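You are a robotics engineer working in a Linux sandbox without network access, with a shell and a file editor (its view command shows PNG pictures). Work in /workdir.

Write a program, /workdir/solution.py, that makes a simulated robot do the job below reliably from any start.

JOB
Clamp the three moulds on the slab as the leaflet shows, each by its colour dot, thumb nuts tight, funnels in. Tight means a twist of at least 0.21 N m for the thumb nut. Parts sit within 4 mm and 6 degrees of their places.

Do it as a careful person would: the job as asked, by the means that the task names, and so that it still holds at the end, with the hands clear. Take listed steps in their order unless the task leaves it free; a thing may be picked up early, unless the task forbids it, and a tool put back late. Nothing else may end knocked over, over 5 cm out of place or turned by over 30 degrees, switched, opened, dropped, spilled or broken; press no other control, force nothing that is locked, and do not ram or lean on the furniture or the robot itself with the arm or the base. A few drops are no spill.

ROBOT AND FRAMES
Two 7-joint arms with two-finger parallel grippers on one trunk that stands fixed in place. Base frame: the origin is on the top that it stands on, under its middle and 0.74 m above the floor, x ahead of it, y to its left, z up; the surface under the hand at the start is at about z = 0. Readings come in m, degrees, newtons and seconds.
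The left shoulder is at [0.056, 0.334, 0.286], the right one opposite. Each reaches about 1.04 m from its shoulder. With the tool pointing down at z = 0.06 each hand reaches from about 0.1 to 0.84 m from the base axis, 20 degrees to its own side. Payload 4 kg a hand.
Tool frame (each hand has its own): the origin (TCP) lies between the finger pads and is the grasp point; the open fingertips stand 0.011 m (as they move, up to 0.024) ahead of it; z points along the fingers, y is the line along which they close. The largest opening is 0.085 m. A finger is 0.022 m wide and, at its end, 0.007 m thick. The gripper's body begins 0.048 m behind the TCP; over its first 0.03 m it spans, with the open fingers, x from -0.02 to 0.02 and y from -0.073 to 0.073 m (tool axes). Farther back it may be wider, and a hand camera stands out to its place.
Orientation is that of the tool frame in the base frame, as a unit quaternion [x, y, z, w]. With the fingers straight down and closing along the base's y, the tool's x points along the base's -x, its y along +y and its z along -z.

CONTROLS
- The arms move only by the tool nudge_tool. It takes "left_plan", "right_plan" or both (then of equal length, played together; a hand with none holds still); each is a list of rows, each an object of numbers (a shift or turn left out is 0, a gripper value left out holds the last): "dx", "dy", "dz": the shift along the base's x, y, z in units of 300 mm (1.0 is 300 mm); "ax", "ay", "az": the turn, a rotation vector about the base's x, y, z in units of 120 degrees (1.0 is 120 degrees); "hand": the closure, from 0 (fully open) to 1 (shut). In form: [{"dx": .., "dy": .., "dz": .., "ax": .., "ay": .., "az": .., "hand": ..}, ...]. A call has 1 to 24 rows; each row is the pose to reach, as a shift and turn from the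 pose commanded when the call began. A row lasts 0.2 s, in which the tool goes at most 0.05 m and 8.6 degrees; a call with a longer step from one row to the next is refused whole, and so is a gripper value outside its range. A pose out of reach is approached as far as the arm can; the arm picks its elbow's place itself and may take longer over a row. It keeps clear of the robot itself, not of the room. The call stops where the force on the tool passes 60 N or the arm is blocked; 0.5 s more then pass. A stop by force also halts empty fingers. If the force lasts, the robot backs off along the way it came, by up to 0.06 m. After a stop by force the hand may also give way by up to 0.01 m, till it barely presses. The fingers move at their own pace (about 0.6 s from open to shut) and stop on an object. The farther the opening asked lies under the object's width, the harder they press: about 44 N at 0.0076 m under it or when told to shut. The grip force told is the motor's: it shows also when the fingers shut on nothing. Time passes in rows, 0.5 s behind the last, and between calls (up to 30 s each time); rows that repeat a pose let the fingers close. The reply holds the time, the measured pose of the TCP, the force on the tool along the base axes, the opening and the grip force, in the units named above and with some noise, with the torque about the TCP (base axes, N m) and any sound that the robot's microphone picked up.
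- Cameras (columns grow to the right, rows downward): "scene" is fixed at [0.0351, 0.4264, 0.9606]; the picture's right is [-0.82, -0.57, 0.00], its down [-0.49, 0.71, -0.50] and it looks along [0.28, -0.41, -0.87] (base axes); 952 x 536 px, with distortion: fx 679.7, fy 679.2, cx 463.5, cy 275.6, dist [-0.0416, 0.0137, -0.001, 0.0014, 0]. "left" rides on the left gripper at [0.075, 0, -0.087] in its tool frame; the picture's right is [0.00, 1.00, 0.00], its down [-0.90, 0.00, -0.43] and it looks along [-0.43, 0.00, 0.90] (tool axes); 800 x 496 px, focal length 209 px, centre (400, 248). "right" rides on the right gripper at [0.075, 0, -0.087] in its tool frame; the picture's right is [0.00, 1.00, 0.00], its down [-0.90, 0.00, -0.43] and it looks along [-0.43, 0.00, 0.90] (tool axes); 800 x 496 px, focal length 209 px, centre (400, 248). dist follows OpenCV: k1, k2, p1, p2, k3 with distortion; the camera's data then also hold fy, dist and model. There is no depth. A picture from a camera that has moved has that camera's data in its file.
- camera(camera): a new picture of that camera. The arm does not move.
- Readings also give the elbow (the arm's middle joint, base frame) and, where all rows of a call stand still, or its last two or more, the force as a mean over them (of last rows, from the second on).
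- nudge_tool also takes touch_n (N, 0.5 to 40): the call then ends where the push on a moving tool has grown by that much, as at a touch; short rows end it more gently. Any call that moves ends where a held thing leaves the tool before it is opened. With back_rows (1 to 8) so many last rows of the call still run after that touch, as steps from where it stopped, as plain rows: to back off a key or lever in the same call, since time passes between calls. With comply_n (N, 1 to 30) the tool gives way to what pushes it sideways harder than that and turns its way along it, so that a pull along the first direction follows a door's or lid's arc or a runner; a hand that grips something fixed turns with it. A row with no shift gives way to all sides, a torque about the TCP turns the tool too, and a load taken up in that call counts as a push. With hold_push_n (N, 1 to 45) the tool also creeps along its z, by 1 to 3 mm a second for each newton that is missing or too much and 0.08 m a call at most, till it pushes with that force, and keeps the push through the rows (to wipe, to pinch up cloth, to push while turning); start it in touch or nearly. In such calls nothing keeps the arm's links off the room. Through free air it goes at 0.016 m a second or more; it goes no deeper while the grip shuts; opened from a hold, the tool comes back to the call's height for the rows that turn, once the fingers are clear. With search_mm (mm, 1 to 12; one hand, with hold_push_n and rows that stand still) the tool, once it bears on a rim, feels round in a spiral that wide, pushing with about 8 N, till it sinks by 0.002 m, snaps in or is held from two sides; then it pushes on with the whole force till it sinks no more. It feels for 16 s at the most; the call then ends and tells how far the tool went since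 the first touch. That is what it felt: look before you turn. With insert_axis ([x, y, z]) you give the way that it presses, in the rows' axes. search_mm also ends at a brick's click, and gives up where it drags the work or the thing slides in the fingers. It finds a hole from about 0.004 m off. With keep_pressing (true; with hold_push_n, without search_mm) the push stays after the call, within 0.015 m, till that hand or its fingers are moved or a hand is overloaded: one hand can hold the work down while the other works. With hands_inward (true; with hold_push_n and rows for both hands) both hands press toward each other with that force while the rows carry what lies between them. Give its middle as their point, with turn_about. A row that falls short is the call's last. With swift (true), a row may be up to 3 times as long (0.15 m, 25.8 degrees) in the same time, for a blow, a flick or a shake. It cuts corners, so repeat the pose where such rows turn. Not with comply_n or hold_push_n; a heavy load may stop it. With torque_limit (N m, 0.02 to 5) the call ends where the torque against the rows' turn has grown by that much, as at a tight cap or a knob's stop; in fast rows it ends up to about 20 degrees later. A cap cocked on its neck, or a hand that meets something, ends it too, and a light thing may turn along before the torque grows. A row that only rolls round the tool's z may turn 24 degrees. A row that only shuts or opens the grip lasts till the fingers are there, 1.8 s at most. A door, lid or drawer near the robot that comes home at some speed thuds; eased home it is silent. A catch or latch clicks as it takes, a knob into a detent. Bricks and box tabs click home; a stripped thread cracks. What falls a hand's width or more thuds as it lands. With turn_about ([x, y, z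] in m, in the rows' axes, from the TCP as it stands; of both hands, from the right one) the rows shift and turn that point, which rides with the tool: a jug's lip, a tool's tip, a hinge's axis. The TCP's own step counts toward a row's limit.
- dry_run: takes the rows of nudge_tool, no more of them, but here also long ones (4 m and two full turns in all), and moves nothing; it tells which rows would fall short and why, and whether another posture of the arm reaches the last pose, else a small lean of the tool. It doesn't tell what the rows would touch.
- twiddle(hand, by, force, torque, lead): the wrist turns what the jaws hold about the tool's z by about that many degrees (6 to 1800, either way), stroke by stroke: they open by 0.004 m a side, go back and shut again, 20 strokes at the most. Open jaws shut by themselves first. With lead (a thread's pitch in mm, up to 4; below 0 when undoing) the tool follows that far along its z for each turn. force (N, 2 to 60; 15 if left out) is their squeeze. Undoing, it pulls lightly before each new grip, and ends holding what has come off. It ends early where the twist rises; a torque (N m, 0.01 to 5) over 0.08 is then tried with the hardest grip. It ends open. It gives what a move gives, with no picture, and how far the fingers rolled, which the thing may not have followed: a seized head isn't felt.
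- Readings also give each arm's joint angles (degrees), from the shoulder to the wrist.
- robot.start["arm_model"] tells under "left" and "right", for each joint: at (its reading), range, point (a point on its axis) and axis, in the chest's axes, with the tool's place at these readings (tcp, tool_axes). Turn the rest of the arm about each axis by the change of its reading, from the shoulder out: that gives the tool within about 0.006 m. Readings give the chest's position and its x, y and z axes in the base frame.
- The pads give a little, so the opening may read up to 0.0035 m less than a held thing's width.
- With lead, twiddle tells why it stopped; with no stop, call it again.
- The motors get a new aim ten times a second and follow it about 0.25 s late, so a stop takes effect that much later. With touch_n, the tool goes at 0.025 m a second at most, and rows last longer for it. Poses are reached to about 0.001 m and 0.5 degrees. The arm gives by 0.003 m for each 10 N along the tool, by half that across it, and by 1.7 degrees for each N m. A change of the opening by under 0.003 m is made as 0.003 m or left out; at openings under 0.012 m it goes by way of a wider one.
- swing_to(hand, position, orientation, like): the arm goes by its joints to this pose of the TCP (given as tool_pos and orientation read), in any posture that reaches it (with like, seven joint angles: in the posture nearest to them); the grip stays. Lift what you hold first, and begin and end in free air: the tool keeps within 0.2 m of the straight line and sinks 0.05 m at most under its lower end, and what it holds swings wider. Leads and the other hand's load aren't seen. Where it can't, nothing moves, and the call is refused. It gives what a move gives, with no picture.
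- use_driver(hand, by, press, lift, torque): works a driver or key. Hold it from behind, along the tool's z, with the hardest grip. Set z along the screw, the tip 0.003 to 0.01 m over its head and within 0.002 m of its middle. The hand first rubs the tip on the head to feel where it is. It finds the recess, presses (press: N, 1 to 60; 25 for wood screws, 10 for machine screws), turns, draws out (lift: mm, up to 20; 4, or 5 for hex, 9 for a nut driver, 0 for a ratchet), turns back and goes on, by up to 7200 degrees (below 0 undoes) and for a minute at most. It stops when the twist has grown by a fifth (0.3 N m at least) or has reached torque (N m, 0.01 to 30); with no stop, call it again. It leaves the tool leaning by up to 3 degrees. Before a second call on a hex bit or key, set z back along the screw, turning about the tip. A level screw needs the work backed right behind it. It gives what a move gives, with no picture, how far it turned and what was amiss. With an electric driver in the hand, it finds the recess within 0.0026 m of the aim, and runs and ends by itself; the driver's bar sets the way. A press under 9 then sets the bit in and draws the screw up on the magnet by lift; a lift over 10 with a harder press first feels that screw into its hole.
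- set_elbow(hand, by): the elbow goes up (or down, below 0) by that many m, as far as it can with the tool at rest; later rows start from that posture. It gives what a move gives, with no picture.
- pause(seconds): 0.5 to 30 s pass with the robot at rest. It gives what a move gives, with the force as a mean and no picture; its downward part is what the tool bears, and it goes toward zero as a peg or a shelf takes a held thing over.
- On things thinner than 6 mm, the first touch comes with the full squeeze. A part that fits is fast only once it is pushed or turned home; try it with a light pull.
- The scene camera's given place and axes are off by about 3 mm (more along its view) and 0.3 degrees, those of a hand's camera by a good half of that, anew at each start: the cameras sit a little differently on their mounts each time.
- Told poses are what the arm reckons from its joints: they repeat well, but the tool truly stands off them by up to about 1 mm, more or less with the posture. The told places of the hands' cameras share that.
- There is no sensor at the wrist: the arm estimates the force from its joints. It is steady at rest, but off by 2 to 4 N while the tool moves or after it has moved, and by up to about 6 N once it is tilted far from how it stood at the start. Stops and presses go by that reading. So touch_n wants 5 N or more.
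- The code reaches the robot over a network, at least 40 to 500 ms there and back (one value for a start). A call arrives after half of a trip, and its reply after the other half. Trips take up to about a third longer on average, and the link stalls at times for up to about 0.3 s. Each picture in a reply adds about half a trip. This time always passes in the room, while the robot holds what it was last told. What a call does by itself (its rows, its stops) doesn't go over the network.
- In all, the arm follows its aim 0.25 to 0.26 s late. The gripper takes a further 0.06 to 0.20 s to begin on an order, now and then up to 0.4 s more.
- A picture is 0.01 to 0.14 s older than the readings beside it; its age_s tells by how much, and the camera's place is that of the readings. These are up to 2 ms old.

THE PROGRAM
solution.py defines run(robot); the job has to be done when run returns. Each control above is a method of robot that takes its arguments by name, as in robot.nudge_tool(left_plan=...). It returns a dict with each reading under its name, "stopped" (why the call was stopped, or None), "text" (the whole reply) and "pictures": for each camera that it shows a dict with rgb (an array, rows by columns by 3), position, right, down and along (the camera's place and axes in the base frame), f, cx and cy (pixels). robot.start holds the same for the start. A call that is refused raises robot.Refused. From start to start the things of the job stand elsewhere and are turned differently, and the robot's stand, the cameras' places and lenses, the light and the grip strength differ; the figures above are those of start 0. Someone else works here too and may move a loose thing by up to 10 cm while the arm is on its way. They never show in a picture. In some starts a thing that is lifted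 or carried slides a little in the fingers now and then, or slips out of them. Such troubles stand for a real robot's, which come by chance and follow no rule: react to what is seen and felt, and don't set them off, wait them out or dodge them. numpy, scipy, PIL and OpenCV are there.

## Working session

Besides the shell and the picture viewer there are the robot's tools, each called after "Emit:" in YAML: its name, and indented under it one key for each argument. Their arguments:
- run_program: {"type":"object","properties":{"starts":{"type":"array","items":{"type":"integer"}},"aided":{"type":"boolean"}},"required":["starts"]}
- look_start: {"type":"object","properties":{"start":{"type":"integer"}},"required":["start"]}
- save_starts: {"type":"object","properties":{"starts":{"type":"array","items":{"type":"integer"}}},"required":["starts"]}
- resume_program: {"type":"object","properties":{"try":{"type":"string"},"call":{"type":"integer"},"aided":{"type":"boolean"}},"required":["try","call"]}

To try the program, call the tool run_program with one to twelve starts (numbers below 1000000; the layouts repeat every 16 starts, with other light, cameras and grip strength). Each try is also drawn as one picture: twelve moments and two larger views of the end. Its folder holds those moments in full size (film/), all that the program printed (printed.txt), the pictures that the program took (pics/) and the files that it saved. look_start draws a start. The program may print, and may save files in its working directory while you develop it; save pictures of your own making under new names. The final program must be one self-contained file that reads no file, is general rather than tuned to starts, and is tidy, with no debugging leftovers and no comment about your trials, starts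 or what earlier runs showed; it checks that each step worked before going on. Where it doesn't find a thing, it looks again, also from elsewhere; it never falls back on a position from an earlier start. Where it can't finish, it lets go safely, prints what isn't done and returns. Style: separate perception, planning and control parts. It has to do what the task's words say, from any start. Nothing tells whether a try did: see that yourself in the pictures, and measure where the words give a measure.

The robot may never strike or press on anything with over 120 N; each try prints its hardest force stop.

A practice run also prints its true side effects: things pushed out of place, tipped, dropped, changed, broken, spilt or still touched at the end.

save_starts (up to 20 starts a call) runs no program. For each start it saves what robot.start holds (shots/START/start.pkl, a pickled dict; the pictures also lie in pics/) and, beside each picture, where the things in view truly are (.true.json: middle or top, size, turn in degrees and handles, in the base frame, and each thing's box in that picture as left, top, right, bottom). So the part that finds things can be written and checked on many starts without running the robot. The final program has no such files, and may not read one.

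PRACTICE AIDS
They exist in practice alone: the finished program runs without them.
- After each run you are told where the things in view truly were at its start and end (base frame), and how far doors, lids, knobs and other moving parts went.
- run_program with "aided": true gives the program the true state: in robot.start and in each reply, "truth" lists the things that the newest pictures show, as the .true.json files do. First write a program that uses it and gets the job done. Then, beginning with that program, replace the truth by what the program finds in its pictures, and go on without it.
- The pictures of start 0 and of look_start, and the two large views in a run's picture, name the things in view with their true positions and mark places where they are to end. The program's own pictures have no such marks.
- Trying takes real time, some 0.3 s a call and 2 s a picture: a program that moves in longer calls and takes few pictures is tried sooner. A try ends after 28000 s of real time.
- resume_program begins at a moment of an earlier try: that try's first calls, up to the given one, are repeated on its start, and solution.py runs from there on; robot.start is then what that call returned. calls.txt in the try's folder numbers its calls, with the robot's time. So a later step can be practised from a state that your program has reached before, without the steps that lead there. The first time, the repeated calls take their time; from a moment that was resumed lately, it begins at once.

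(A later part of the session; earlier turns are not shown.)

```bash
cd /workdir; cat src/36_fallen.py src/38_bench.py src/70_job.py
```

```text
BRASS = ("yellow", "wood")  # what the boss under a nut is taken for


class FallenFinder:
    """Finds one part that may lie any way up, on the table or on other parts, from its silhouettes."""

    def __init__(self, views, area, known, kind, colour):
        self.views, self.area, self.known = views, area, known
        self.thing = Thing(kind, np.eye(4), colour, studied=True)
        self.signs = [self.sign_map(view) for view in views]

    def sign_map(self, view):
        """A picture that is 1 where the part may show, below 0 where it does not and 0 where that cannot be told."""
        labels, materials = view.open_labels, (self.thing.material, AKIN.get(self.thing.material))
        own = is_among(labels, *materials)
        signs = np.where(own, 1.0, np.where(is_among(labels, "table"), -1.0, -0.4))
        for thing in sorted(self.known, key=lambda thing: thing.kind != "slab"):
            region = region_of(view, thing.solids(), 0.003) & own
            if thing.kind == "slab" and self.thing.material == "grey" and region.any():
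                shade = np.log(view.image.mean(2) + 4)
                contrast = (shade - np.median(shade[region])) * (1 if self.thing.kind == "funnel" else -1)
                inner = region_of(view, thing.solids()[:1], -0.002) & ~region_of(view, thing.solids()[1:], 0.003)
                region &= ~region_of(view, solids_of([other for other in self.known if other.fitted]), -0.001)
                signs[region] = np.where(contrast > 0.3, inner, -0.4)[region]
            elif thing.material in materials or thing.kind == "leaflet":
                signs[region] = -0.1
        if self.thing.kind == "nut":
            alike = region_of(view, solids_of([thing for thing in self.known if thing.material != "grey"]), 0.003)
            signs[is_among(labels, *BRASS) & ~alike & (cv2.dilate(np.uint8(signs == 1), np.ones((11, 11))) > 0)] = 1
        return cv2.GaussianBlur(np.float32(np.where(labels == UNSEEN, 0, signs)), (0, 0), 0.8)

    def sample(self, view, signs, points):
        pixels = np.where(view.depth(points)[..., None] > 0.03, view.project(points), -9).astype(np.float32)
        return cv2.remap(signs, pixels, None, cv2.INTER_LINEAR)

    def spots(self):
        """The likeliest places for the part, as poses at its middle."""
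        if self.thing.kind in LONG:
            top, spots = TopView(self.views, self.area), []
            for height in (0.008, 0.03, 0.06):
                solids = [solid.moved(shift(z=height - 0.008)) for solid in self.thing.shape.solids]
                spots += [shift(z=height) @ place for place in top.match(self.thing.material, (height,), solids, range(0, 180, 4), 2)]
            return spots
        points = np.stack([grid(self.area, 0.004, height) for height in np.arange(0.012, 0.11, 0.01)], 2)
        votes = np.array([self.sample(view, signs, points.reshape(len(points), -1, 3)) for view, signs in zip(self.views, self.signs)])
        votes = (votes.sum(0) / (np.abs(votes).sum(0) + 1)).reshape(points.shape[:3])
        core, around = (ndimage.uniform_filter(votes, (cells, cells, 1)) for cells in (5, int(self.thing.shape.size[0] / 0.004) * 2 - 1))
        votes, spots = core - np.maximum(around, 0) - points[..., 2], []
        while len(spots) < 5 and votes.max() > 0.1:
            spots.append(points.reshape(-1, 3)[votes.argmax()])
            votes[np.linalg.norm((points - spots[-1]) * [1, 1, 0.6], axis=3) < 0.03] = 0
        return list(map(pose, spots))

    def coverage(self, middles, rotations):
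        """For each pose, the share of the part's usual silhouette that lies on its own pixels, less that beside them."""
        shape, matrices = self.thing.shape, rotations.as_matrix().transpose(0, 2, 1)
        points = (shape.surface[:, :3] - shape.size[2] / 2 * Z) @ matrices + middles[:, None]
        patches = shape.surface[:, 3:] @ matrices
        total = 0
        for view, signs in zip(self.views, self.signs):
            facing = np.maximum((patches * unit(view.eye - middles)[:, None]).sum(2), 0)
            total += (facing * self.sample(view, signs, points)).sum(1)
        usual = np.linalg.norm(shape.surface[:, 3:], axis=1).sum() / 4
        return total / len(self.views) / usual - 30 * np.maximum(-0.001 - points[..., 2].min(1), 0) - 2 * middles[:, 2]

    def settle(self, spot, rest, freedom):
        """The pose near a spot and a way to lie that covers the part's pixels best; freedom is for turns about its axes."""
        random, shape = np.random.default_rng(0), self.thing.shape
        is_long = self.thing.kind in LONG
        yaws = Rotation.from_euler("z", yaw_of(spot) + random.uniform(-1, 1, (600, 1)) * (3 if is_long else 180), degrees=True)
        rotations, middles = yaws * Rotation.from_matrix(rest[:3, :3]), np.tile(spot[:3, 3], (600, 1))
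        for scale in (1, 0.7, 0.5, 0.4, 0.3, 0.2, 0.15, 0.1):
            turns = random.normal(0, scale, (600, 3)) * freedom * np.radians((18, 3, 2) if is_long else (15, 15, 15))
            rotations = rotations * Rotation.from_rotvec(turns)
            middles = middles + random.normal(0, 0.006 * scale, (600, 3))
            best = np.argsort(-self.coverage(middles, rotations))[:20].repeat(30)
            rotations, middles = rotations[best], middles[best]
        return pose(middles[0], rotations[0].as_matrix()) @ shift(z=-shape.size[2] / 2)

    def judge(self, place):
        """Fit a rough pose to the edges; returns a merit and the thing."""
        thing = replace(self.thing, pose=place)
        solids = solids_of([other for other in self.known if distance(other.pose, place) < 0.3])
        turns = (6, 1, 1) if thing.kind in LONG else (6, 6, 15 if thing.kind == "nut" else 6)
        for _ in range(2):
            fit = fit_outline(self.views, thing, solids, spread_of(2.5, 2.5, 2.5, *turns), thing.pose @ shift(z=thing.shape.size[2] / 2))
            thing.pose = fit.pose
        coverage = self.coverage(thing.middle[None], Rotation.from_matrix(thing.pose[None, :3, :3]))[0]
        if fit.points < 25 or fit.agreement < GOOD_AGREEMENT or coverage < 0.15 or self.overspill(thing) > 0.2:
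            return 0.0, thing
        return fit.agreement + coverage, thing

    def overspill(self, thing):
        """Above zero if the part's colour goes on all round it, as on some larger thing."""
        ring = circle(np.linalg.norm(thing.shape.size) / 2 + 0.002, 32)
        return np.mean([self.sample(view, signs, apply(along(view.eye - thing.middle, thing.middle), ring)[None])
                        for view, signs in zip(self.views, self.signs)])

    def guesses(self, *hints):
        """A merit and a thing for each likely place or hinted pose, the best first; the merit is 0 where no outline fits."""
        ways = [(rest, X + Y + Z) for rest in RESTS[self.thing.kind] if quarter_turns(rest) < 2 or self.thing.kind == "funnel"]
        results = [max((self.judge(self.settle(spot, *way)) for way in [(np.eye(4), Z)] + ways), key=lambda result: result[0])
                   for spot in self.spots()] + [self.judge(hint) for hint in hints]
        guesses = []
        for merit, thing in sorted(results, key=lambda result: -result[0]):
            if all(np.linalg.norm(thing.middle - other.middle) > 0.04 for _, other in guesses):
                guesses.append((merit, right_way_up(self.views, thing)))
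        return guesses


def right_way_up(views, thing):
    """Turn a part whose outline is the same both ways up so that it agrees with the look of its faces."""
    height = {"block": BLOCK, "nut": NUT + 0.0048}.get(thing.kind, thing.shape.size[2])
    flipped = replace(thing, pose=thing.pose @ shift(z=height) @ turn(X, 180))
    if thing.kind == "bar":
        return min((thing, flipped), key=lambda option: tilt_of(option.pose))
    if thing.kind == "nut":
        return max((thing, flipped), key=lambda option: brass_share(views, option) + 0.15 * (tilt_of(option.pose) < 45))
    if thing.kind in SOFT:
        hollow_on_top = hollowness(views, thing) - hollowness(views, flipped)
        return flipped if hollow_on_top * (1 if thing.kind == "block" else -1) < 0 else thing
    return thing


def brass_share(views, nut):
    """How much of the brass boss under a nut shows where it should."""
    ring = circle(1.0, 16)
    points = apply(nut.pose, np.vstack([0.006 * ring - 0.0005 * Z, 0.0085 * ring + 0.002 * Z]))
    shown = [view.labels_at(points[None])[0][view.shows(points, nut.solids(), 0.0)] for view in views]
    return is_among(np.concatenate(shown), *BRASS).sum() / (sum(map(len, shown)) + 8)


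def hollowness(views, thing, radius=0.0095):
    """Above zero if the top of a mould half is hollow out to a radius, below zero if it is flat, zero if it is unseen."""
    inner, rim = (apply(thing.pose, circle(size, 24) + thing.shape.size[2] * Z) for size in (radius, 0.0175))
    total = 0.0
    for view in views:
        facing = unit(view.eye - inner[0]) @ thing.pose[:3, 2]
        if facing > 0.15 and view.shows(rim).mean() > 0.7:
            total += facing ** 2 * (np.median(view.shades(rim)) - view.shades(inner).mean() - 0.18)
    return total


# ============================================================================
# Perception: keeping track of the parts
# ============================================================================

PARTS = ([(kind, "") for kind in ("slab", "frame", "bar", "holder", "nut", "nut", "funnel", "funnel", "funnel")]
         + [(kind, colour) for kind in ("block", "cover") for colour in COLOURS])


def area_about(point, reach):
    return [span(2 * reach, middle) for middle in point[:2]]


class Bench:
    """Where the parts are, as last seen."""

    def __init__(self):
        self.things, self.clutter, self.dots, self.last_seen = [], None, None, {}

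    def all(self, kind, colour=""):
        return [thing for thing in self.things if (thing.kind, thing.colour) == (kind, colour)]

    def one(self, kind, colour=""):
        return next(iter(self.all(kind, colour)), None)

    def loose(self):
        return [thing for thing in self.things if not thing.fitted and thing.kind not in ("leaflet", "slab")]

    def missing(self):
        wanted = list(PARTS)
        for thing in self.things:
            if (thing.kind, thing.colour) in wanted:
                wanted.remove((thing.kind, thing.colour))
        return wanted

    def near(self, place, reach, *without):
        """The solids of the things within reach of a point."""
        return solids_of([thing for thing in self.things if np.linalg.norm(thing.middle - place)
                          < reach + thing.shape.size[0] / 2], *without)

    def add(self, thing):
        thing.pose = self.at_rest(thing, thing.pose)
        self.things.append(thing)
        if self.clutter:
            self.clutter.forget(thing)

    def lose(self, thing):
        LOG("LOST", thing.name)
        self.things.remove(thing)
        self.last_seen[thing.kind, thing.colour] = thing.middle

    def at_rest(self, thing, place):
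        """A fitted pose, set upright on what bears the part if it is nearly so."""
        middle, corners = apply(place, thing.shape.size[2] / 2 * Z), thing.shape.corners
        heights = supports_under(middle, self.things) if thing.kind == "funnel" else [0]
        level = shift(*middle[:2], min(heights, key=lambda height: abs(height - place[2, 3]))) @ turn(Z, yaw_of(place))
        return level if np.abs(apply(level, corners) - apply(place, corners))[:, 2].max() < 0.005 else place

    # Stock taking

    def find_missing(self, views, area=WORK_AREA):
        """Look for missing parts in their usual ways to lie; returns those found."""
        found = Finder(views, area, self.things).find(self.missing())
        for thing in found:
            self.add(thing)
        slab = self.one("slab")
        for flip in (0, 180) if slab and not self.dots else ():
            if dots := read_dots(views, replace(slab, pose=slab.pose @ turn(Z, flip))):
                self.dots, slab.pose = dots, slab.pose @ turn(Z, flip)
                break
        return found

    def recheck(self, views):
        """Follow the slab if it has moved, and give up the loose parts that these views do not show in their places."""
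        if slab := self.one("slab"):
            self.follow_slab(views, slab)
        for thing in self.loose():
            others = [other for other in self.things if other is not thing]
            if confirm(views, thing, others, spread_of(3, 3, 1, 0.2, 0.2, 2))[0] < POOR_AGREEMENT:
                self.lose(thing)

    def follow_slab(self, views, slab):
        """Find the slab again, with all that is fitted on it, where it was or not far from there."""
        yaws = yaw_of(slab.pose) + np.arange(-60, 61, 3)
        places = TopView(views, area_about(slab.middle, 0.35)).match(None, (0.003, 0.018), slab.shape.solids, yaws, 4)
        results = []
        for place in [slab.pose] + [place for place in places if distance(place, slab.pose) < 0.16]:
            others = [replace(thing, pose=place @ inverse(slab.pose) @ thing.pose) if thing.fitted else thing
                      for thing in self.things if thing is not slab]
            results.append((*confirm(views, replace(slab, pose=place), others, spread_of(5, 5, 1, 0.2, 0.2, 2)), others))
        merit, found, others = max(results, key=lambda result: result[0] - distance(result[1].pose, slab.pose))
        LOG("follow slab", [(round(m, 2), D(*difference(slab.pose, t.pose))) for m, t, _ in results])
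        if merit > GOOD_AGREEMENT + 0.1:
            solids = solids_of(others)
            self.move_slab(fit_outline(nearest_views(views, found, solids, 3), found, solids, spread_of(3, 3, 0.3, 0.1, 0.1, 1)).pose)
            self.clutter.forget(slab)

    def map_clutter(self, views):
        if not self.one("leaflet") and (leaflet := Clutter(views, self.things).find_leaflet(views)):
            self.add(leaflet)
        self.clutter = Clutter(views, self.things, self.clutter)

    def move_slab(self, place):
        slab = self.one("slab")
        motion = shift(*place[:2, 3]) @ turn(Z, yaw_of(place)) @ inverse(slab.pose)
        for thing in [slab] + [thing for thing in self.things if thing.fitted]:
            thing.pose = motion @ thing.pose

    # Close looks

    def measure(self, view, thing, place, spread):
        """Fit a thing to one view, starting from a pose."""
        solids = self.near((view.eye + thing.middle) / 2, 0.2, thing)
        starts = [place @ turn(Z, spin) for spin in ((0, 20, 40) if thing.kind == "nut" else (0,))]
        return max((fit_outline([view], replace(thing, pose=start), solids, spread) for start in starts), key=lambda fit: fit.agreement)

    def check_loose(self, view, thing, trusted):
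        """Fit a loose part anew; returns whether it is there, or None if too little of it shows."""
        is_long = thing.shape.size[0] > 0.1
        if tilt_of(thing.pose) < 0.01:
            spread = spread_of(4, 4, 0.7, 0.2, 0.2, 0.2 if thing.kind == "funnel" else 2 if is_long else 6)
        else:
            spread = spread_of(3, 3, 1.5, 1, 1, 1.5) if is_long else spread_of(3.5, 3.5, 2, 4, 4, 8)
        fit = self.measure(view, thing, thing.pose, spread)
        if fit.points < 0.6 * len(thing.shape.outline(apply(inverse(thing.pose), view.eye))) and not (trusted and fit.points > 25):
            return None
        LOG("loose", thing.name, "%.2f" % fit.agreement, fit.points, round(tilt_of(fit.pose))) if trusted else None
        if fit.agreement < (SURE_AGREEMENT.get(thing.kind, POOR_AGREEMENT) if trusted and not thing.studied else POOR_AGREEMENT):
            return False
        if trusted or (fit.agreement > CLOSE_AGREEMENT and fit.errors[:2].max() < 0.001):
            thing.pose = self.at_rest(thing, fit.pose)
        return not trusted or self.shows_its_face(view, thing)

    def shows_its_face(self, view, thing):
        """Whether a part that seems to be upright is not upside down, nor the other half of its mould."""
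        if quarter_turns(thing.pose) or right_way_up([view], thing) is thing:
            return True
        if thing.kind == "block" and hollowness([view], thing, 0.003) > 0:
            for half in [half for half in self.loose() if half.colour == thing.colour]:
                self.lose(half)
                self.add(Thing("cover" if half.kind == "block" else "block", half.pose, half.colour))
        return False

    def review(self, view, focus):
        """Check the loose parts about one of them, and look for any that has gone; returns whether that one showed."""
        around = [thing for thing in self.loose() if np.linalg.norm(thing.middle - focus.middle) < 0.15 + thing.shape.size[0] / 2]
        there = {thing: self.check_loose(view, thing, thing is focus) for thing in sorted(around, key=lambda t: -t.shape.size[0])}
        gone = [thing for thing in self.things if there.get(thing) is False]
        for thing in gone:
            self.lose(thing)
        if any(tilt_of(thing.pose) < 1 for thing in gone):
            for thing in self.find_missing([view], area_about(focus.middle, 0.25)):
                if thing in self.things and self.check_loose(view, thing, True) is False and thing in self.things:
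                    self.lose(thing)
        return bool(there[focus])

    def sight(self, view, anchor):
        """The pose of the thing that takes a part, as this view shows it; None if it is not there."""
        slab, motion, shown = self.one("slab"), np.eye(4), False
        steps = [(slab, 2.5)] if anchor is slab or anchor.fitted else []
        steps += [(anchor, 1 if anchor.fitted else 2.5)] if anchor is not slab else []
        for thing, play in steps:
            spread = spread_of(play, play, 0.5, 0.08, 0.08, min(play / thing.shape.size[0] / 10, 2))
            fit = self.measure(view, thing, motion @ thing.pose, spread)
            LOG("sight", thing.name, "%.2f" % fit.agreement, fit.points, D(*difference(motion @ thing.pose, fit.pose)), (fit.errors * [1e3, 1e3, 1e3, 57, 57, 57]).round(2))
            if fit.points >= 25 and fit.agreement > GOOD_AGREEMENT:
                motion, shown = fit.cautious @ inverse(thing.pose), True
            elif fit.points >= 60 and not shown:
                return None
        return motion @ anchor.pose

    def misfit(self, view, thing):
        """Follow the slab, then tell how far a fitted part is from its place (None if too little shows), and its pose."""
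        slab, wanted = self.one("slab"), thing.pose
        if (seen := self.sight(view, slab)) is not None:
            wanted = seen @ inverse(slab.pose) @ wanted
            self.move_slab(seen)
        lean = min(0.2 / thing.shape.size[0], 3)
        spin = {"nut": 8, "funnel": 0.1}.get(thing.kind, lean)
        fit = self.measure(view, thing, wanted, spread_of(1.5, 1.5, 2.5, lean, lean, spin))
        LOG("after:", thing.name, "%.2f" % fit.agreement, fit.points, D(*difference(wanted, fit.pose)), (fit.errors * [1e3, 1e3, 1e3, 57, 57, 57]).round(2))
        if fit.points < 20 or fit.agreement < SURE_AGREEMENT.get(thing.kind, POOR_AGREEMENT):
            return None if fit.points < 20 else np.inf, thing.pose
        errors = apply(fit.pose, thing.shape.corners) - apply(wanted, thing.shape.corners)
        return max(errors[:, 2].max(), np.linalg.norm(errors.mean(0)[:2])), fit.pose


def estimate_mount(views, slab, solids):
    """How a hand's camera is off its told place, from views of the slab with the hand turned differently."""
    places = [view.place for view in views]
    trial, spread = Thing("slab", slab.pose), np.r_[spread_of(9, 9, 0.01, 0.03, 0.03, 3), spread_of(2, 2, 2, 0.3, 0.3, 0.3)]
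    fits = [fit_outline([view], slab, solids, spread_of(5, 5, 2.5, 0.3, 0.3, 1.5)) for view in views]
    drift = np.zeros(12)
    for width in (None, 1.5, 1.0, 0.7, 0.6):
        if width is None:
            trace = [Trace([view], Thing("slab", fit.pose), solids, 3) for view, fit in zip(views, fits)]
            rates = np.vstack([np.hstack([part.rates(slab.pose), -part.rates(view.place)]) for part, view in zip(trace, views)])
            offsets = np.concatenate([(part.slopes * (part.points - apply(slab.pose @ inverse(fit.pose), part.points))).sum(1)
                                      for part, fit in zip(trace, fits)])
            drift += np.linalg.solve(rates.T @ rates + np.diag(0.16 / spread ** 2), rates.T @ offsets)
        else:
            trace = Trace(views, trial, solids, 4)
            of_camera = np.array([trace.rates(view.place) for view in views])[trace.view_index, np.arange(len(trace.points))]
            drift += trace.solve(np.hstack([trace.rates(slab.pose), -of_camera]), spread, drift, width)[0]
        trial.pose = slab.pose @ twist(drift[:6])
        for view, place in zip(views, places):
            view.place = place @ twist(drift[6:])
    return (twist(drift[6:]), trial.pose) if trace.agreement() > GOOD_AGREEMENT else None


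# ============================================================================
# The job
# ============================================================================

MOST_TROUBLES, MOST_TRANSFERS = 9, 80  # for one step, and for the whole job


def leaflet_steps(bench):
    """The leaflet's steps in their order, each as a part's kind, its colour and its seat."""
    slab = bench.one("slab")
    yield "frame", "", Seat(slab, turns_of(shift(z=FRAME_FOOT), 2), STUD_TOP - FRAME_FOOT)
    frame = bench.one("frame")
    for colour, x in zip(bench.dots, STATIONS):
        sense = np.sign(frame.pose[:3, 0] @ slab.pose[:3, 0])
        yield "block", colour, Seat(frame, turns_of(shift(sense * x), 2), RAIL, RAIL)
    for colour in bench.dots:
        yield "cover", colour, Seat(bench.one("block", colour), turns_of(shift(z=BLOCK), 2), PIN)
    yield "bar", "", Seat(slab, turns_of(shift(z=BAR_TOP - BAR), 2), STUD_TOP - BAR_TOP + BAR)
    for x in (-STUD_X, STUD_X):
        yield "nut", "", Seat(slab, turns_of(shift(x, 0, BAR_TOP), 12), STUD_TOP - BAR_TOP)
    for x in STATIONS:
        yield "funnel", "", Seat(bench.one("bar"), turns_of(shift(x, 0, BAR - SPOUT), 12), SPOUT)


def next_step(bench):
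    """The first step whose seat has no part fitted in it, or None."""
    for kind, colour, seat in leaflet_steps(bench):
        if not any(thing.fitted and seat.bears(thing) for thing in bench.all(kind, colour)):
            return kind, colour, seat
    return None


def funnels_on(bench, thing):
    """The loose funnels that stand or lie on a part."""
    below = thing.solids()[0]
    return [funnel for funnel in bench.all("funnel") if not funnel.fitted and thing.kind == "bar"
            and below.gap(funnel.corners * [1, 1, 0] + below.place[2, 3] * Z).min() < 0.004]


def holder_seat(bench, funnel):
    """The holder's free holes."""
    holder, others = bench.one("holder"), [other for other in bench.all("funnel") if other is not funnel]
    if holder is None:
        raise Moved("the holder is not where it was")
    free = [x for x in STATIONS if all(np.linalg.norm((other.middle - apply(holder.pose, x * X))[:2]) > 0.04 for other in others)]
    if not free:
        raise Moved("the holder has no free hole")
    return Seat(holder, [place for x in free for place in turns_of(shift(x, 0, HOLDER - SPOUT), 12)], SPOUT)


def work_on(fitter, kind, colour, seat):
    """Do the next thing that a step needs: find its part, clear it, turn it or seat it."""
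    bench = fitter.bench
    for lost in [part for part in bench.missing() if part in bench.last_seen]:
        fitter.search(*lost)
    things = [thing for thing in bench.all(kind, colour) if not thing.fitted]
    if not things:
        fitter.search(kind, colour)
        if all(thing.fitted for thing in bench.all(kind, colour)):
            raise Trouble(f"the {f'{colour} {kind}'.strip()} is not to be found")
        return
    things = [thing for thing in things if seat.bears(thing)] or sorted(things, key=seat.distance)
    if in_the_way := funnels_on(bench, things[0]):
        things, seat = in_the_way[:1], holder_seat(bench, in_the_way[0])
    fitter.carry_out(*fitter.plan(things, seat))


def assemble(fitter):
    bench, troubles, is_stale = fitter.bench, [], True
    for _ in range(MOST_TRANSFERS):
        try:
            if is_stale:
                fitter.take_stock()
            if not bench.dots:
                raise Moved("the slab and its dots are not to be found")
            is_stale, step = False, next_step(bench)
            if step is None:
                fitter.check_funnels()
                return
            work_on(fitter, *step)
        except Trouble as trouble:
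            print(trouble)
            LOG("TROUBLE", trouble)
            with suppress(Trouble):
                fitter.recover()
            troubles.append(sum(thing.fitted for thing in bench.things))
            if troubles.count(troubles[-1]) >= MOST_TROUBLES:
                return
            is_stale = isinstance(trouble, Moved) or troubles.count(troubles[-1]) % 3 == 0


def run(robot):
    fitter = Fitter(robot)
    assemble(fitter)
    for arm in fitter.arms.values():
        with suppress(Trouble):
            fitter.park(arm)
    undone = [f"{colour} {kind}".strip() for kind, colour in PARTS if kind in GRIPS]
    for thing in fitter.bench.things:
        if thing.fitted:
            undone.remove(thing.name)
    print("Not fitted: " + ", ".join(undone) if undone else "The moulds are clamped and the funnels are in.")
```

```bash
cd /workdir; cat src/45_transfers.py src/50_control.py
```

```text
@dataclass(eq=False)
class Grasp:
    tool: np.ndarray  # the tool's pose in the part's frame
    width: float
    cost: float


@dataclass
class Seat:
    """Where a part goes: poses on an anchor (or on the table), how deep it slides in and how high a rim surrounds it."""

    anchor: Thing | None
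    places: list
    depth: float = 0.0
    rim: float = 0.0

    def pose(self, place):
        return self.anchor.pose @ place if self.anchor else place

    def distance(self, thing):
        return distance(thing.pose, self.pose(self.places[0]))

    def bears(self, thing):
        offset = (thing.pose - self.pose(self.places[0]))[:3, 3]
        return self.anchor is not None and np.linalg.norm(offset[:2]) < 0.005 and abs(offset[2]) < 0.015


@dataclass(eq=False)
class Stance:
    """An arm's posture a straight way back from a pose of the tool, and the opening that fits there."""

    joints: np.ndarray
    tool: np.ndarray
    way: np.ndarray
    opening: float
    cost: float


@dataclass
class Transfer:
    side: str
    grasp: Grasp
    pick: Stance
    put: Stance
    seat: Seat
    place: np.ndarray
    cost: float


STEEPEST_HAND, STEEPEST_CLOSING = 65, 35
TIPPING_TILT = 58  # from which a bar that is set on its long edge falls flat
# For each kind: the height of the middle of what is gripped, and how far the fingertips stay above its foot.
GRIPS = {"frame": (RAIL / 2, 0.0025), "bar": (BAR / 2, 0.0025), "block": (BLOCK / 2, 0.0045),
         "cover": (COVER / 2, 0.0045), "nut": (0.011, 0.004), "funnel": (CUP, 0.003)}


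def spin_of(kind, place):
    """The turn about its own axis that gives a round part a level y."""
    return turn(Z, np.degrees(np.arctan2(place[2, 1], place[2, 0])) * (kind in ROUND and tilt_of(place) > 1))


def closings_of(kind, start):
    """The lines along which the fingers can close on a part: a turn whose y is that line, the width and a cost."""
    length, width, height = SHAPES[kind].size
    if kind in ROUND:
        return [(place, 0.030 if kind == "nut" else width, 0) for place in turns_of(spin_of(kind, start), 12)]
    lines = [(np.eye(4), width, 0), (turn(X, 90), height, 2)] + [(turn(Z, 90), length, 1)] * (kind in SOFT)
    return [(place, across, cost) for line, across, cost in lines for place in turns_of(line, 2)]


def grasps_of(kind, start, end, rim=0.0):
    """The grasps that reach a part from above, with the fingertips over its foot, in both of two poses."""
    (height, floor), ups = GRIPS[kind], np.array([start[2, :3], end[2, :3]])
    feet = (SHAPES[kind].corners @ ups.T).min(0) + [floor, max(floor, rim + 0.0025)]
    offsets = [(0 * Z, 0)] + [(0.012 * ups[0], 2)] * (kind in SOFT) + [(-0.006 * Z, 1.5), (-0.011 * Z, 3)] * (kind == "funnel")
    offsets += [(x * X, abs(x) / 0.03) for x in (-0.06, -0.03, 0.03, 0.06)] * (kind in LONG)
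    grasps = []
    for (line, width, cost), pitch in itertools.product(closings_of(kind, start), range(0, 360, 15)):
        tool = line @ DOWN @ turn(Y, pitch)
        slopes, leans = np.abs(ups @ tool[:3, 1]), np.array([angle(tool[:3, 2], -up) for up in ups])
        if leans.max() > STEEPEST_HAND or slopes.max() > np.sin(np.radians(STEEPEST_CLOSING)):
            continue
        levels = feet + np.abs(ups @ tool[:3, 0]) * FINGER_WIDTH / 2 + slopes * (width / 2 + 0.008)
        for offset, extra in offsets:
            tip = height * Z + offset + 0.009 * tool[:3, 2]
            for up, level in zip(ups, levels):
                tip = tip + max(level - tip @ up, 0) * up
            if -0.006 < (tip - height * Z) @ tool[:3, 2] < 0.012 and (ups @ tip > levels - 0.001).all():
                place = pose(tip) @ tool @ shift(z=-finger_reach(width))
                grasps.append(Grasp(place, width, cost + extra + 4 * slopes.sum() + ((leans / 25) ** 1.5).sum()))
    return grasps


def rests_of(kind, start, turns):
    """The poses, so many quarter turns from upright, in which a part can be left on the table."""
    rests = [rest for rest in RESTS[kind][kind == "funnel":] if quarter_turns(rest) == turns]
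    if kind == "bar" and quarter_turns(start) == 1:
        rests = [turn(X, side * TIPPING_TILT) @ turn(X, flip) for side in (-1, 1) for flip in (0, 180)]
    elif turns == 1:
        rests = [spun for rest in rests for spun in turns_of(rest @ spin_of(kind, start).T, 12 if kind in ROUND else 2)]
    return [resting(kind, rest) for rest in rests]


class Planner:
    """Chooses the arm, the grasp and the postures for moving one part; the idle arm is taken to be parked."""

    CARRY_HEIGHT = STUD_TOP + 0.025

    def __init__(self, bench, chains, parks, postures, thing):
        self.bench, self.thing, self.postures, self.known = bench, thing, postures, {}
        self.others = [other for other in bench.things if other is not thing]
        self.spaces = {side: Space(chains[side], self.others, bench.clutter, chains[other], parks[other])
                       for side, other in itertools.permutations(chains)}

    def ways(self, place, tool, taking):
        """The ways back from a grasp: straight up, less far up, and along the hand if the part lies free."""
        foot = apply(place, self.thing.shape.corners)[:, 2].min()
        upward, backward = [max(self.CARRY_HEIGHT - foot, 0.06) * Z, 0.045 * Z], [-0.08 * tool[:3, 2]]
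        if not taking or (foot > 0.005 and tilt_of(place) < 10):
            return upward
        return backward + upward if abs(tool[2, 1]) > 0.15 else upward + backward

    def stances(self, side, place, grasp, taking):
        """The stances for taking the part from a place or for leaving it there, the best first."""
        tool = place @ grasp.tool
        key = (side, taking, grasp.width, *np.round(tool[:3].ravel(), 4))
            self.known[key], space = [], self.spaces[side]
            load = load_balls(self.thing.kind, inverse(grasp.tool)) if taking else None
            for tighter, gap in enumerate((0.018, 0.011, 0.006) if taking else (0.008, 0.005)):
                balls = hand_balls(grasp.width + gap)
                for rank, way in enumerate(self.ways(place, tool, taking) if len(space.stances(tool, balls)[0]) else ()):
                    joints, costs = space.stances(tool, balls, way, load)
                    self.known[key] += [Stance(joints[i], tool, way, grasp.width + gap, costs[i] + rank + 0.7 * tighter)
                                        for i in np.argsort(costs)[:3]]
                    if len(joints):
                        break
                if self.known[key]:
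                    break

    def holds(self, start, seat):
        """Pairs of side and grasp for going from a pose to a seat; a nut is put on its stud with the hand square to it."""
        grasps = grasps_of(self.thing.kind, start, seat.pose(seat.places[0]), seat.rim)
        if self.thing.kind == "nut" and seat.anchor:
            grasps = [grasp for grasp in grasps if angle(grasp.tool[:3, 2], -Z) < 1]
        holds = [(side, replace(grasp, cost=grasp.cost + 3 * self.troubles(side, grasp))) for grasp in grasps for side in self.spaces]
        return sorted(holds, key=lambda hold: hold[1].cost)

    def troubles(self, side, grasp):
        """How often a hold like this one has gone wrong."""
        return sum(side == other and np.linalg.norm(difference(grasp.tool, tool)[1]) < 35 for other, tool in self.thing.shunned)

    def transfers(self, start, seat, holds, slack=0.0):
        """Transfers from a pose to a seat with some of these holds, the cheapest first."""
        found = []
        for side, grasp in holds:
            if grasp.cost + 0.5 > min([transfer.cost for transfer in found], default=np.inf) + slack:
                continue
            for pick, place in itertools.product(self.stances(side, start, grasp, True), seat.places):
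                for put in self.stances(side, seat.pose(place), grasp, False):
                    travel = np.abs(pick.joints - self.postures[side]).max() / 5 + np.abs(put.joints - pick.joints).max() / 3
                    found.append(Transfer(side, grasp, pick, put, seat, place, grasp.cost + pick.cost + put.cost + travel))
        return sorted(found, key=lambda transfer: transfer.cost)

    def routable(self, transfers):
        """The first transfer for which there are routes to the part and on to its seat."""
        for transfer in transfers[:20]:
            space, pick, put = self.spaces[transfer.side], transfer.pick, transfer.put
            loaded = np.vstack([hand_balls(transfer.grasp.width), load_balls(self.thing.kind, inverse(transfer.grasp.tool))])
            if (space.route(pick.joints, put.joints, loaded)
                    and space.route(self.postures[transfer.side], pick.joints, hand_balls(pick.opening))):
                return transfer
        return None

    def direct(self, seat):
        holds = self.holds(self.thing.pose, seat)
        return (self.routable(self.transfers(self.thing.pose, seat, holds)[::2])
                or self.routable(self.transfers(self.thing.pose, seat, holds, 4)[::7]))

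    def relay(self, seat):
        """A transfer to a free spot on the table, turning the part towards upright if it can, from where it can go on."""
        kind, start, turns = self.thing.kind, self.thing.pose, quarter_turns(self.thing.pose)
        for count in (turns - 1, max(turns, kind == "funnel")):
            options = [(takes, rest) for rest in rests_of(kind, start, count) if (takes := self.takes(Seat(None, [rest])))]
            for takes, rest in sorted(options, key=lambda option: option[0][0][1].cost)[:2]:
                found = []
                for spot in self.free_spots(rest):
                    first = self.transfers(start, Seat(None, [spot]), takes)
                    second = first and (first if kind == "bar" and turns else self.onward(spot, seat))
                    found += [replace(first[0], cost=first[0].cost + second[0].cost)] if second else []
                    if len(found) == 8:
                        break
                if transfer := self.routable(sorted(found, key=lambda transfer: transfer.cost)):
                    return transfer
        return None

    def set_down(self, side, grasp):
        """A stance from which the part, held with a grasp, can be left on bare table; None if there is none."""
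        kind, space = self.thing.kind, self.spaces[side]
        loaded = np.vstack([hand_balls(grasp.width), load_balls(kind, inverse(grasp.tool))])
        spins = turns_of(spin_of(kind, inverse(grasp.tool)).T, 4)
        rests = [resting(kind, rest @ spin) for rest in RESTS[kind] for spin in (spins if quarter_turns(rest) == 1 else spins[:1])]
        for spot in self.free_spots(min(rests, key=lambda rest: (rest @ grasp.tool)[2, 2])):
            for stance in self.stances(side, spot, grasp, False)[:1]:
                if space.route(self.postures[side], stance.joints, loaded):
                    return stance
        return None

    def takes(self, seat):
        """The best few holds with which the part can be taken where it lies."""
        start = self.thing.pose
        return list(itertools.islice((hold for hold in self.holds(start, seat) if self.stances(hold[0], start, hold[1], True)), 6))

    def onward(self, spot, seat):
        """The next transfers from a spot on the table: to the seat, or else a quarter turn nearer to upright."""
        middle = pose(apply(spot, self.thing.shape.size[2] / 2 * Z) * [1, 1, 0])
        seats = [seat] + [Seat(None, [place @ rest for place in turns_of(middle, 8)])
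                          for rest in rests_of(self.thing.kind, spot, quarter_turns(spot) - 1)]
        return next(filter(None, (self.transfers(spot, option, self.holds(spot, option)[:16]) for option in seats)), [])

    def free_spots(self, rest):
        """Poses for the part on bare table, those at a handy reach and near both ends of its way first."""
        solids, slab = solids_of(self.others) + TRUNK, self.bench.one("slab")
        solids += [space.chain.column for space in self.spaces.values()]
        spots = grid(((0.15, 0.66), (-0.55, 0.56)), 0.04).reshape(-1, 3)
        room = np.min([solid.gap(spots + 0.01 * Z) for solid in solids] + [self.bench.clutter.gap(spots)], 0)
        reach = np.min([np.abs(np.linalg.norm((spots - space.chain.shoulder)[:, :2], axis=1) - 0.4) for space in self.spaces.values()], 0)
        costs = (np.linalg.norm(spots - self.thing.middle, axis=1) + np.linalg.norm(spots - slab.middle, axis=1)
                 + 2 * reach - 5 * np.minimum(room, 0.1))
        chosen = []
        for spot in spots[np.argsort(costs)]:
            if len(chosen) < 12 and all(np.linalg.norm(spot - other) > 0.07 for other in chosen):
                for place in turns_of(pose(spot), 16 if self.thing.kind in LONG else 8):
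                    points = apply(place @ rest, self.thing.shape.edges[::2, :3])
                    clearance = min([solid.gap(points).min() for solid in solids] + [self.bench.clutter.gap(points).min()])
                    if clearance > 0.025 and self.bench.clutter.is_over_table(1.3 * points - 0.3 * spot):
                        if not chosen or (chosen[-1] != spot).any():
                            chosen.append(spot)
                        yield place @ rest


# ============================================================================
# Control: the arms' moves, grips and pictures
# ============================================================================

class Trouble(Exception):
    """A step did not go as planned."""


class Moved(Trouble):
    """The bench is no longer as it was last surveyed."""


class Link:
    """Passes calls to the robot and keeps its latest readings."""

    def __init__(self, robot):
        self.robot, self.readings = robot, robot.start

    def call(self, control, **arguments):
        try:
            reply = getattr(self.robot, control)(**arguments)
        except self.robot.Refused as refusal:
            raise Trouble(f"{control} was refused: {refusal}") from refusal
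        if "left_tool_pos" in reply:
            self.readings = reply
        if "left the tool" in (reply.get("stopped") or ""):
            raise Trouble("the part slipped out of the fingers")
        return reply


class Arm:
    """One arm with its gripper and its camera."""

    def __init__(self, link, side):
        self.link, self.side = link, side
        start = link.robot.start
        self.chain = Chain(start["arm_model"][side], np.array(start["chest position"]))
        self.other = self.mount_error = None
        self.bias = np.zeros(3)  # of the tool's reading against the camera's told place

    def reading(self, name):
        return self.link.readings[f"{self.side}_{name}"]

    @property
    def pose(self):
        return pose(self.reading("tool_pos") + self.bias, Rotation.from_quat(self.reading("orientation")).as_matrix())

    @property
    def joints(self):
        return np.radians(self.reading("joint angles"))

    @property
    def opening(self):
        return float(self.reading("finger_gap"))

    @staticmethod
    def row(offset=(0, 0, 0), rotation=(0, 0, 0), closure=None):
        values = np.r_[np.array(offset) / 0.3, np.array(rotation) / 120]
        row = dict(zip(("dx", "dy", "dz", "ax", "ay", "az"), map(float, values)))
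        return row if closure is None else {**row, "hand": float(closure)}

    def play(self, rows, **options):
        return self.link.call("nudge_tool", **{f"{self.side}_plan": rows}, **options)

    def nudge(self, offset=(0, 0, 0), rotation=(0, 0, 0), step=0.035, **options):
        """Shift and turn the tool; returns why it stopped early, or None."""
        offset, rotation = np.array(offset, float), np.array(rotation, float)
        count = int(max(np.linalg.norm(offset) / step, np.linalg.norm(rotation) / 7)) + 1
        calls = (count - 1) // 24 + 1
        shares = np.arange(1, -(-count // calls) + 1) / -(-count // calls) / calls
        for _ in range(calls):
            reply = self.play([self.row(share * offset, share * rotation) for share in shares], **options)
            if reply["stopped"]:
                return reply["stopped"]
        return None

    def move(self, target, step=0.035, tolerance=0.005):
        """Go straight to a pose through free air."""
        self.check_arrival(target, self.nudge(*difference(self.pose, target), step), tolerance)

    def check_arrival(self, target, stopped, tolerance):
        if stopped:
            raise Moved(f"the {self.side} arm met something ({stopped})")
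        offset, rotation = difference(self.pose, target)
        if np.linalg.norm(offset) > tolerance or np.linalg.norm(rotation) > 400 * tolerance:
            LOG("short by", D(offset, rotation), self.reading("joint angles"), self.link.readings["text"][:200])
            raise Trouble(f"the {self.side} hand did not get there")

    def swing(self, joints):
        """Go by the joints to a posture, in stages short enough to keep near the straight line."""
        start, end = self.joints, joints
        way = self.chain.forward(np.linspace(start, end, 21))[2][:, :3, 3]
        bow = np.linalg.norm(way - np.linspace(way[0], way[-1], 21), axis=1).max()
        if bow > 0.12 or way[:, 2].min() < min(way[0, 2], way[-1, 2]) - 0.025:
            self.swing((start + end) / 2)
            self.swing(end)
            return
        target = self.chain.tool_at(end)
        reply = self.link.call("swing_to", hand=self.side, position=target[:3, 3].tolist(), like=np.degrees(end).tolist(),
                               orientation=Rotation.from_matrix(target[:3, :3]).as_quat().tolist())
        self.check_arrival(target, reply["stopped"], 0.01)

    def align(self, target, tolerance=0.0003):
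        """Take out the small error that a move leaves."""
        for _ in range(3):
            offset, rotation = difference(self.pose, target)
            if np.linalg.norm(offset) < tolerance and np.linalg.norm(rotation) < 0.25:
                return
            self.nudge(offset, rotation)

    def creep(self, point, step, force=8):
        """Go straight to a point, or until the hand meets something; returns whether it did."""
        return bool(self.nudge(point - self.pose[:3, 3], step=step, touch_n=force))

    def lower(self, height, step):
        """Go straight down to a height, or until the hand meets something; returns whether it did."""
        return self.creep(np.r_[self.pose[:2, 3], height], step)

    def feel_in(self):
        """Let the held part bear lightly on a rim and feel round; returns whether it went in."""
        height = self.pose[2, 3]
        reply = self.play([self.row()] * 2, hold_push_n=8, search_mm=3, insert_axis=[0, 0, -1])
        return "it sank" in (reply["stopped"] or "") or height - self.pose[2, 3] > 0.0015

    def twiddle(self, degrees, torque):
        """Turn the nut between the jaws; returns whether its twist reached the torque, and how far it went down."""
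        reply = self.link.call("twiddle", hand=self.side, by=degrees, force=15, torque=torque, lead=1000 * LEAD)
        LOG("twiddle", reply.get("fingers rolled"), self.opening, P6(self.pose))
        return "torque asked for" in (reply["stopped"] or ""), reply.get("fingers rolled", 0) / 360 * LEAD

    def settle(self):
        self.link.call("pause", seconds=1.0)

    def set_opening(self, opening):
        if abs(opening - self.opening) > 0.001:
            self.play([self.row(closure=np.clip(1 - opening / FULL_OPENING, 0, 1))] * 2)

    def look(self):
        """A view from the hand's camera."""
        picture = self.link.call("camera", camera=self.side)["pictures"][self.side]
        axes = np.column_stack([picture[name] for name in ("right", "down", "along")])
        place = pose(picture["position"], Rotation.from_matrix(axes).as_matrix())
        tool = place @ inverse(CAMERA_MOUNT)
        self.bias = tool[:3, 3] - self.reading("tool_pos")
        blockers = [solid.moved(tool) for solid in hand_solids(self.opening)] + self.chain.blockers(self.joints)[:-1]
        blockers += self.other.chain.blockers(self.other.joints) + [Solid(s.place, s.half + 0.004, s.is_round) for s in TRUNK]
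        return View(picture, place if self.mount_error is None else place @ self.mount_error, tool, blockers)
```

```bash
cd /workdir; head -32 runs/021_start234/log.txt; echo ------; cat runs/021_start245/log.txt | head -70; ls runs/021_start245 runs/021_start234 | head -120
```

```text
  33 #18 stock: missing [] ['pink', 'blue', 'yellow']
  33 #18 === transfer frame right 1.0 True lean 0 0
  60 #25 mount right d[-0.4 -0.8 -0.2] r[-0.5 -0.2 -0.1] d[198.9 70.5 0.0] r[-0.0 -0.0 -93.5]
  73 #28 loose frame 0.95 420 0
  73 #28   pic o001
  73 #28 pick frame True d[0.2 1.6 0.0] r[0.0 -0.0 -0.1]
  74 #30 loose frame 0.75 320 0
  74 #30   pic o002
  74 #30 pick frame True d[-0.3 1.3 0.0] r[0.0 -0.0 -0.1]
  86 #40 gripped 0.054 0.054 26.3 [-0.1, -0.3, -0.3]
  88 #43 in hand d[-0.4 0.2 1.6] r[0.2 -0.4 0.1] agr 0.99 250 1 [0.07 0.05 0.09 0.18 0.07 0.03]
  94 #45 in hand d[-0.4 0.3 1.4] r[-0.1 -0.4 0.0] agr 0.96 250 1 [0.08 0.05 0.09 0.22 0.08 0.03]
  94 #45 sight slab 0.00 0 d[0.0 0.0 0.0] r[0.0 0.0 0.0] [inf inf inf inf inf inf]
  94 #45   pic o003
  94 #45 line up d[-0.4 0.5 -17.7] r[0.6 0.0 -0.3]
  97 #48 in hand d[-0.4 0.3 1.5] r[-0.3 -0.3 0.1] agr 0.97 250 1 [0.07 0.05 0.1  0.2  0.08 0.04]
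  97 #48 sight slab 0.99 97 d[0.5 -1.6 -0.9] r[-0.0 0.0 -0.0] [0.08 0.44 0.22 0.07 0.08 0.05]
  97 #48   pic o004
  97 #48 line up d[1.2 0.2 0.6] r[-0.1 0.3 0.3]
 101 #52   stopped nudge_tool stopped in row 5 (right hand): the force on the tool changed by as much as was asked; the commanded pose now lies on the row's line, as far along as the tool got
 101 #52 lowered d[-1.1 -0.5 72.7] r[0.0 -0.4 0.2] [-0.4, -2.3, -0.7]
 105 #53   stopped nudge_tool stopped in row 2 (right hand): it sank and bears again, or is held from two sides; the commanded pose is now the measured one
 105 #53 felt d[-1.9 0.9 63.7] r[1.0 -0.8 0.1] [1.2, -1.4, 1.5] True
 107 #55   stopped nudge_tool stopped in row 3 (right hand): the force on the tool changed by as much as was asked; the commanded pose now lies on the row's line, as far along as the tool got
 107 #55 lowered d[-1.8 0.8 63.5] r[1.1 -0.7 0.2] [1.0, -1.1, 0.0]
 107 #55 TROUBLE the part slipped out of the fingers
 113 #56 DROPPED frame d[200.0 68.9 102.0] r[-130.7 -122.6 -1.1] 0.0
 113 #56 LOST frame
 131 #64 guesses []
 167 #81 follow slab [(np.float64(0.81), 'd[-1.1 -1.1 1.8] r[0.1 -0.0 0.1]'), (np.float64(0.81), 'd[-1.2 -1.2 1.7] r[0.1 -0.0 0.1]')]
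 167 #81 stock: missing [('frame', '')] ['pink', 'blue', 'yellow']
 167 #81 guesses []
------
  39 #18 stock: missing [] ['pink', 'blue', 'yellow']
  39 #18 === transfer frame right 0.6 True lean 0 0
  67 #25 mount right d[-0.4 1.4 -1.2] r[0.1 -0.1 -0.0] d[229.9 56.5 -0.0] r[0.0 -0.0 -46.7]
  74 #28 loose frame 0.93 420 0
  74 #28   pic o001
  74 #28 pick frame True d[0.0 -0.0 0.0] r[0.0 -0.0 -0.3]
  76 #30 loose frame 0.79 317 0
  76 #30   pic o002
  76 #30 pick frame True d[-0.0 -0.5 0.0] r[0.0 0.0 -0.3]
  87 #39 gripped 0.0539 0.054 35.0 [-3.2, -1.8, 0.9]
  90 #42 in hand d[0.4 -0.1 0.8] r[0.0 -0.0 0.0] agr 1.00 230 1 [0.07 0.05 0.1  0.22 0.1  0.04]
  90 #42   state s003 the part slipped out of the fingers
  90 #42 TROUBLE the part slipped out of the fingers
  95 #43 DROPPED frame d[230.8 56.4 138.2] r[71.0 165.3 0.0] 0.0
  95 #43 LOST frame
 114 #51 guesses [(np.float64(1.21), array([ 0.139, -0.043,  0.035]), 72)]
 144 #60 close look frame 1.31 [ 0.139 -0.044  0.033] 72
 144 #60   pic o004
 144 #60   pic o005
 144 #60   pic o006
 144 #60   state s007 there is no way to move the frame
 144 #60 TROUBLE there is no way to move the frame
 155 #62   state s008 there is no way to move the frame
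 155 #62 TROUBLE there is no way to move the frame
 195 #80 follow slab [(np.float64(1.0), 'd[-0.0 1.0 -0.0] r[0.1 -0.0 -0.1]'), (np.float64(1.0), 'd[-0.0 1.0 -0.1] r[0.1 -0.0 -0.1]')]
 195 #80 stock: missing [] ['pink', 'blue', 'yellow']
 195 #80   state s009 there is no way to move the frame
 195 #80 TROUBLE there is no way to move the frame
 200 #81   state s010 there is no way to move the frame
 200 #81 TROUBLE there is no way to move the frame
 202 #82   state s011 there is no way to move the frame
 202 #82 TROUBLE there is no way to move the frame
 236 #99 follow slab [(np.float64(0.97), 'd[1.0 -0.3 -0.7] r[-0.1 -0.1 0.1]'), (np.float64(0.97), 'd[1.0 -0.3 -0.7] r[-0.0 -0.1 0.1]')]
 236 #99 stock: missing [] ['pink', 'blue', 'yellow']
 236 #99   state s012 there is no way to move the frame
 236 #99 TROUBLE there is no way to move the frame
 240 #100   state s013 there is no way to move the frame
 240 #100 TROUBLE there is no way to move the frame
 242 #101   state s014 there is no way to move the frame
 242 #101 TROUBLE there is no way to move the frame
runs/021_start234:
calls.txt
film
film.png
log.txt
o001.pkl
o001_pick.jpg
o002.pkl
o002_pick.jpg
o003.pkl
o003_aim.jpg
o004.pkl
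o004_aim.jpg
pics
printed.txt
solution.py

runs/021_start245:
calls.txt
film
film.png
log.txt
o001.pkl
o001_pick.jpg
o002.pkl
o002_pick.jpg
o004.pkl
o004_search.jpg
o005.pkl
o005_search.jpg
o006.pkl
o006_search.jpg
pics
printed.txt
s003.pkl
s007.pkl
s008.pkl
s009.pkl
s010.pkl
s011.pkl
s012.pkl
s013.pkl
s014.pkl
solution.py
```

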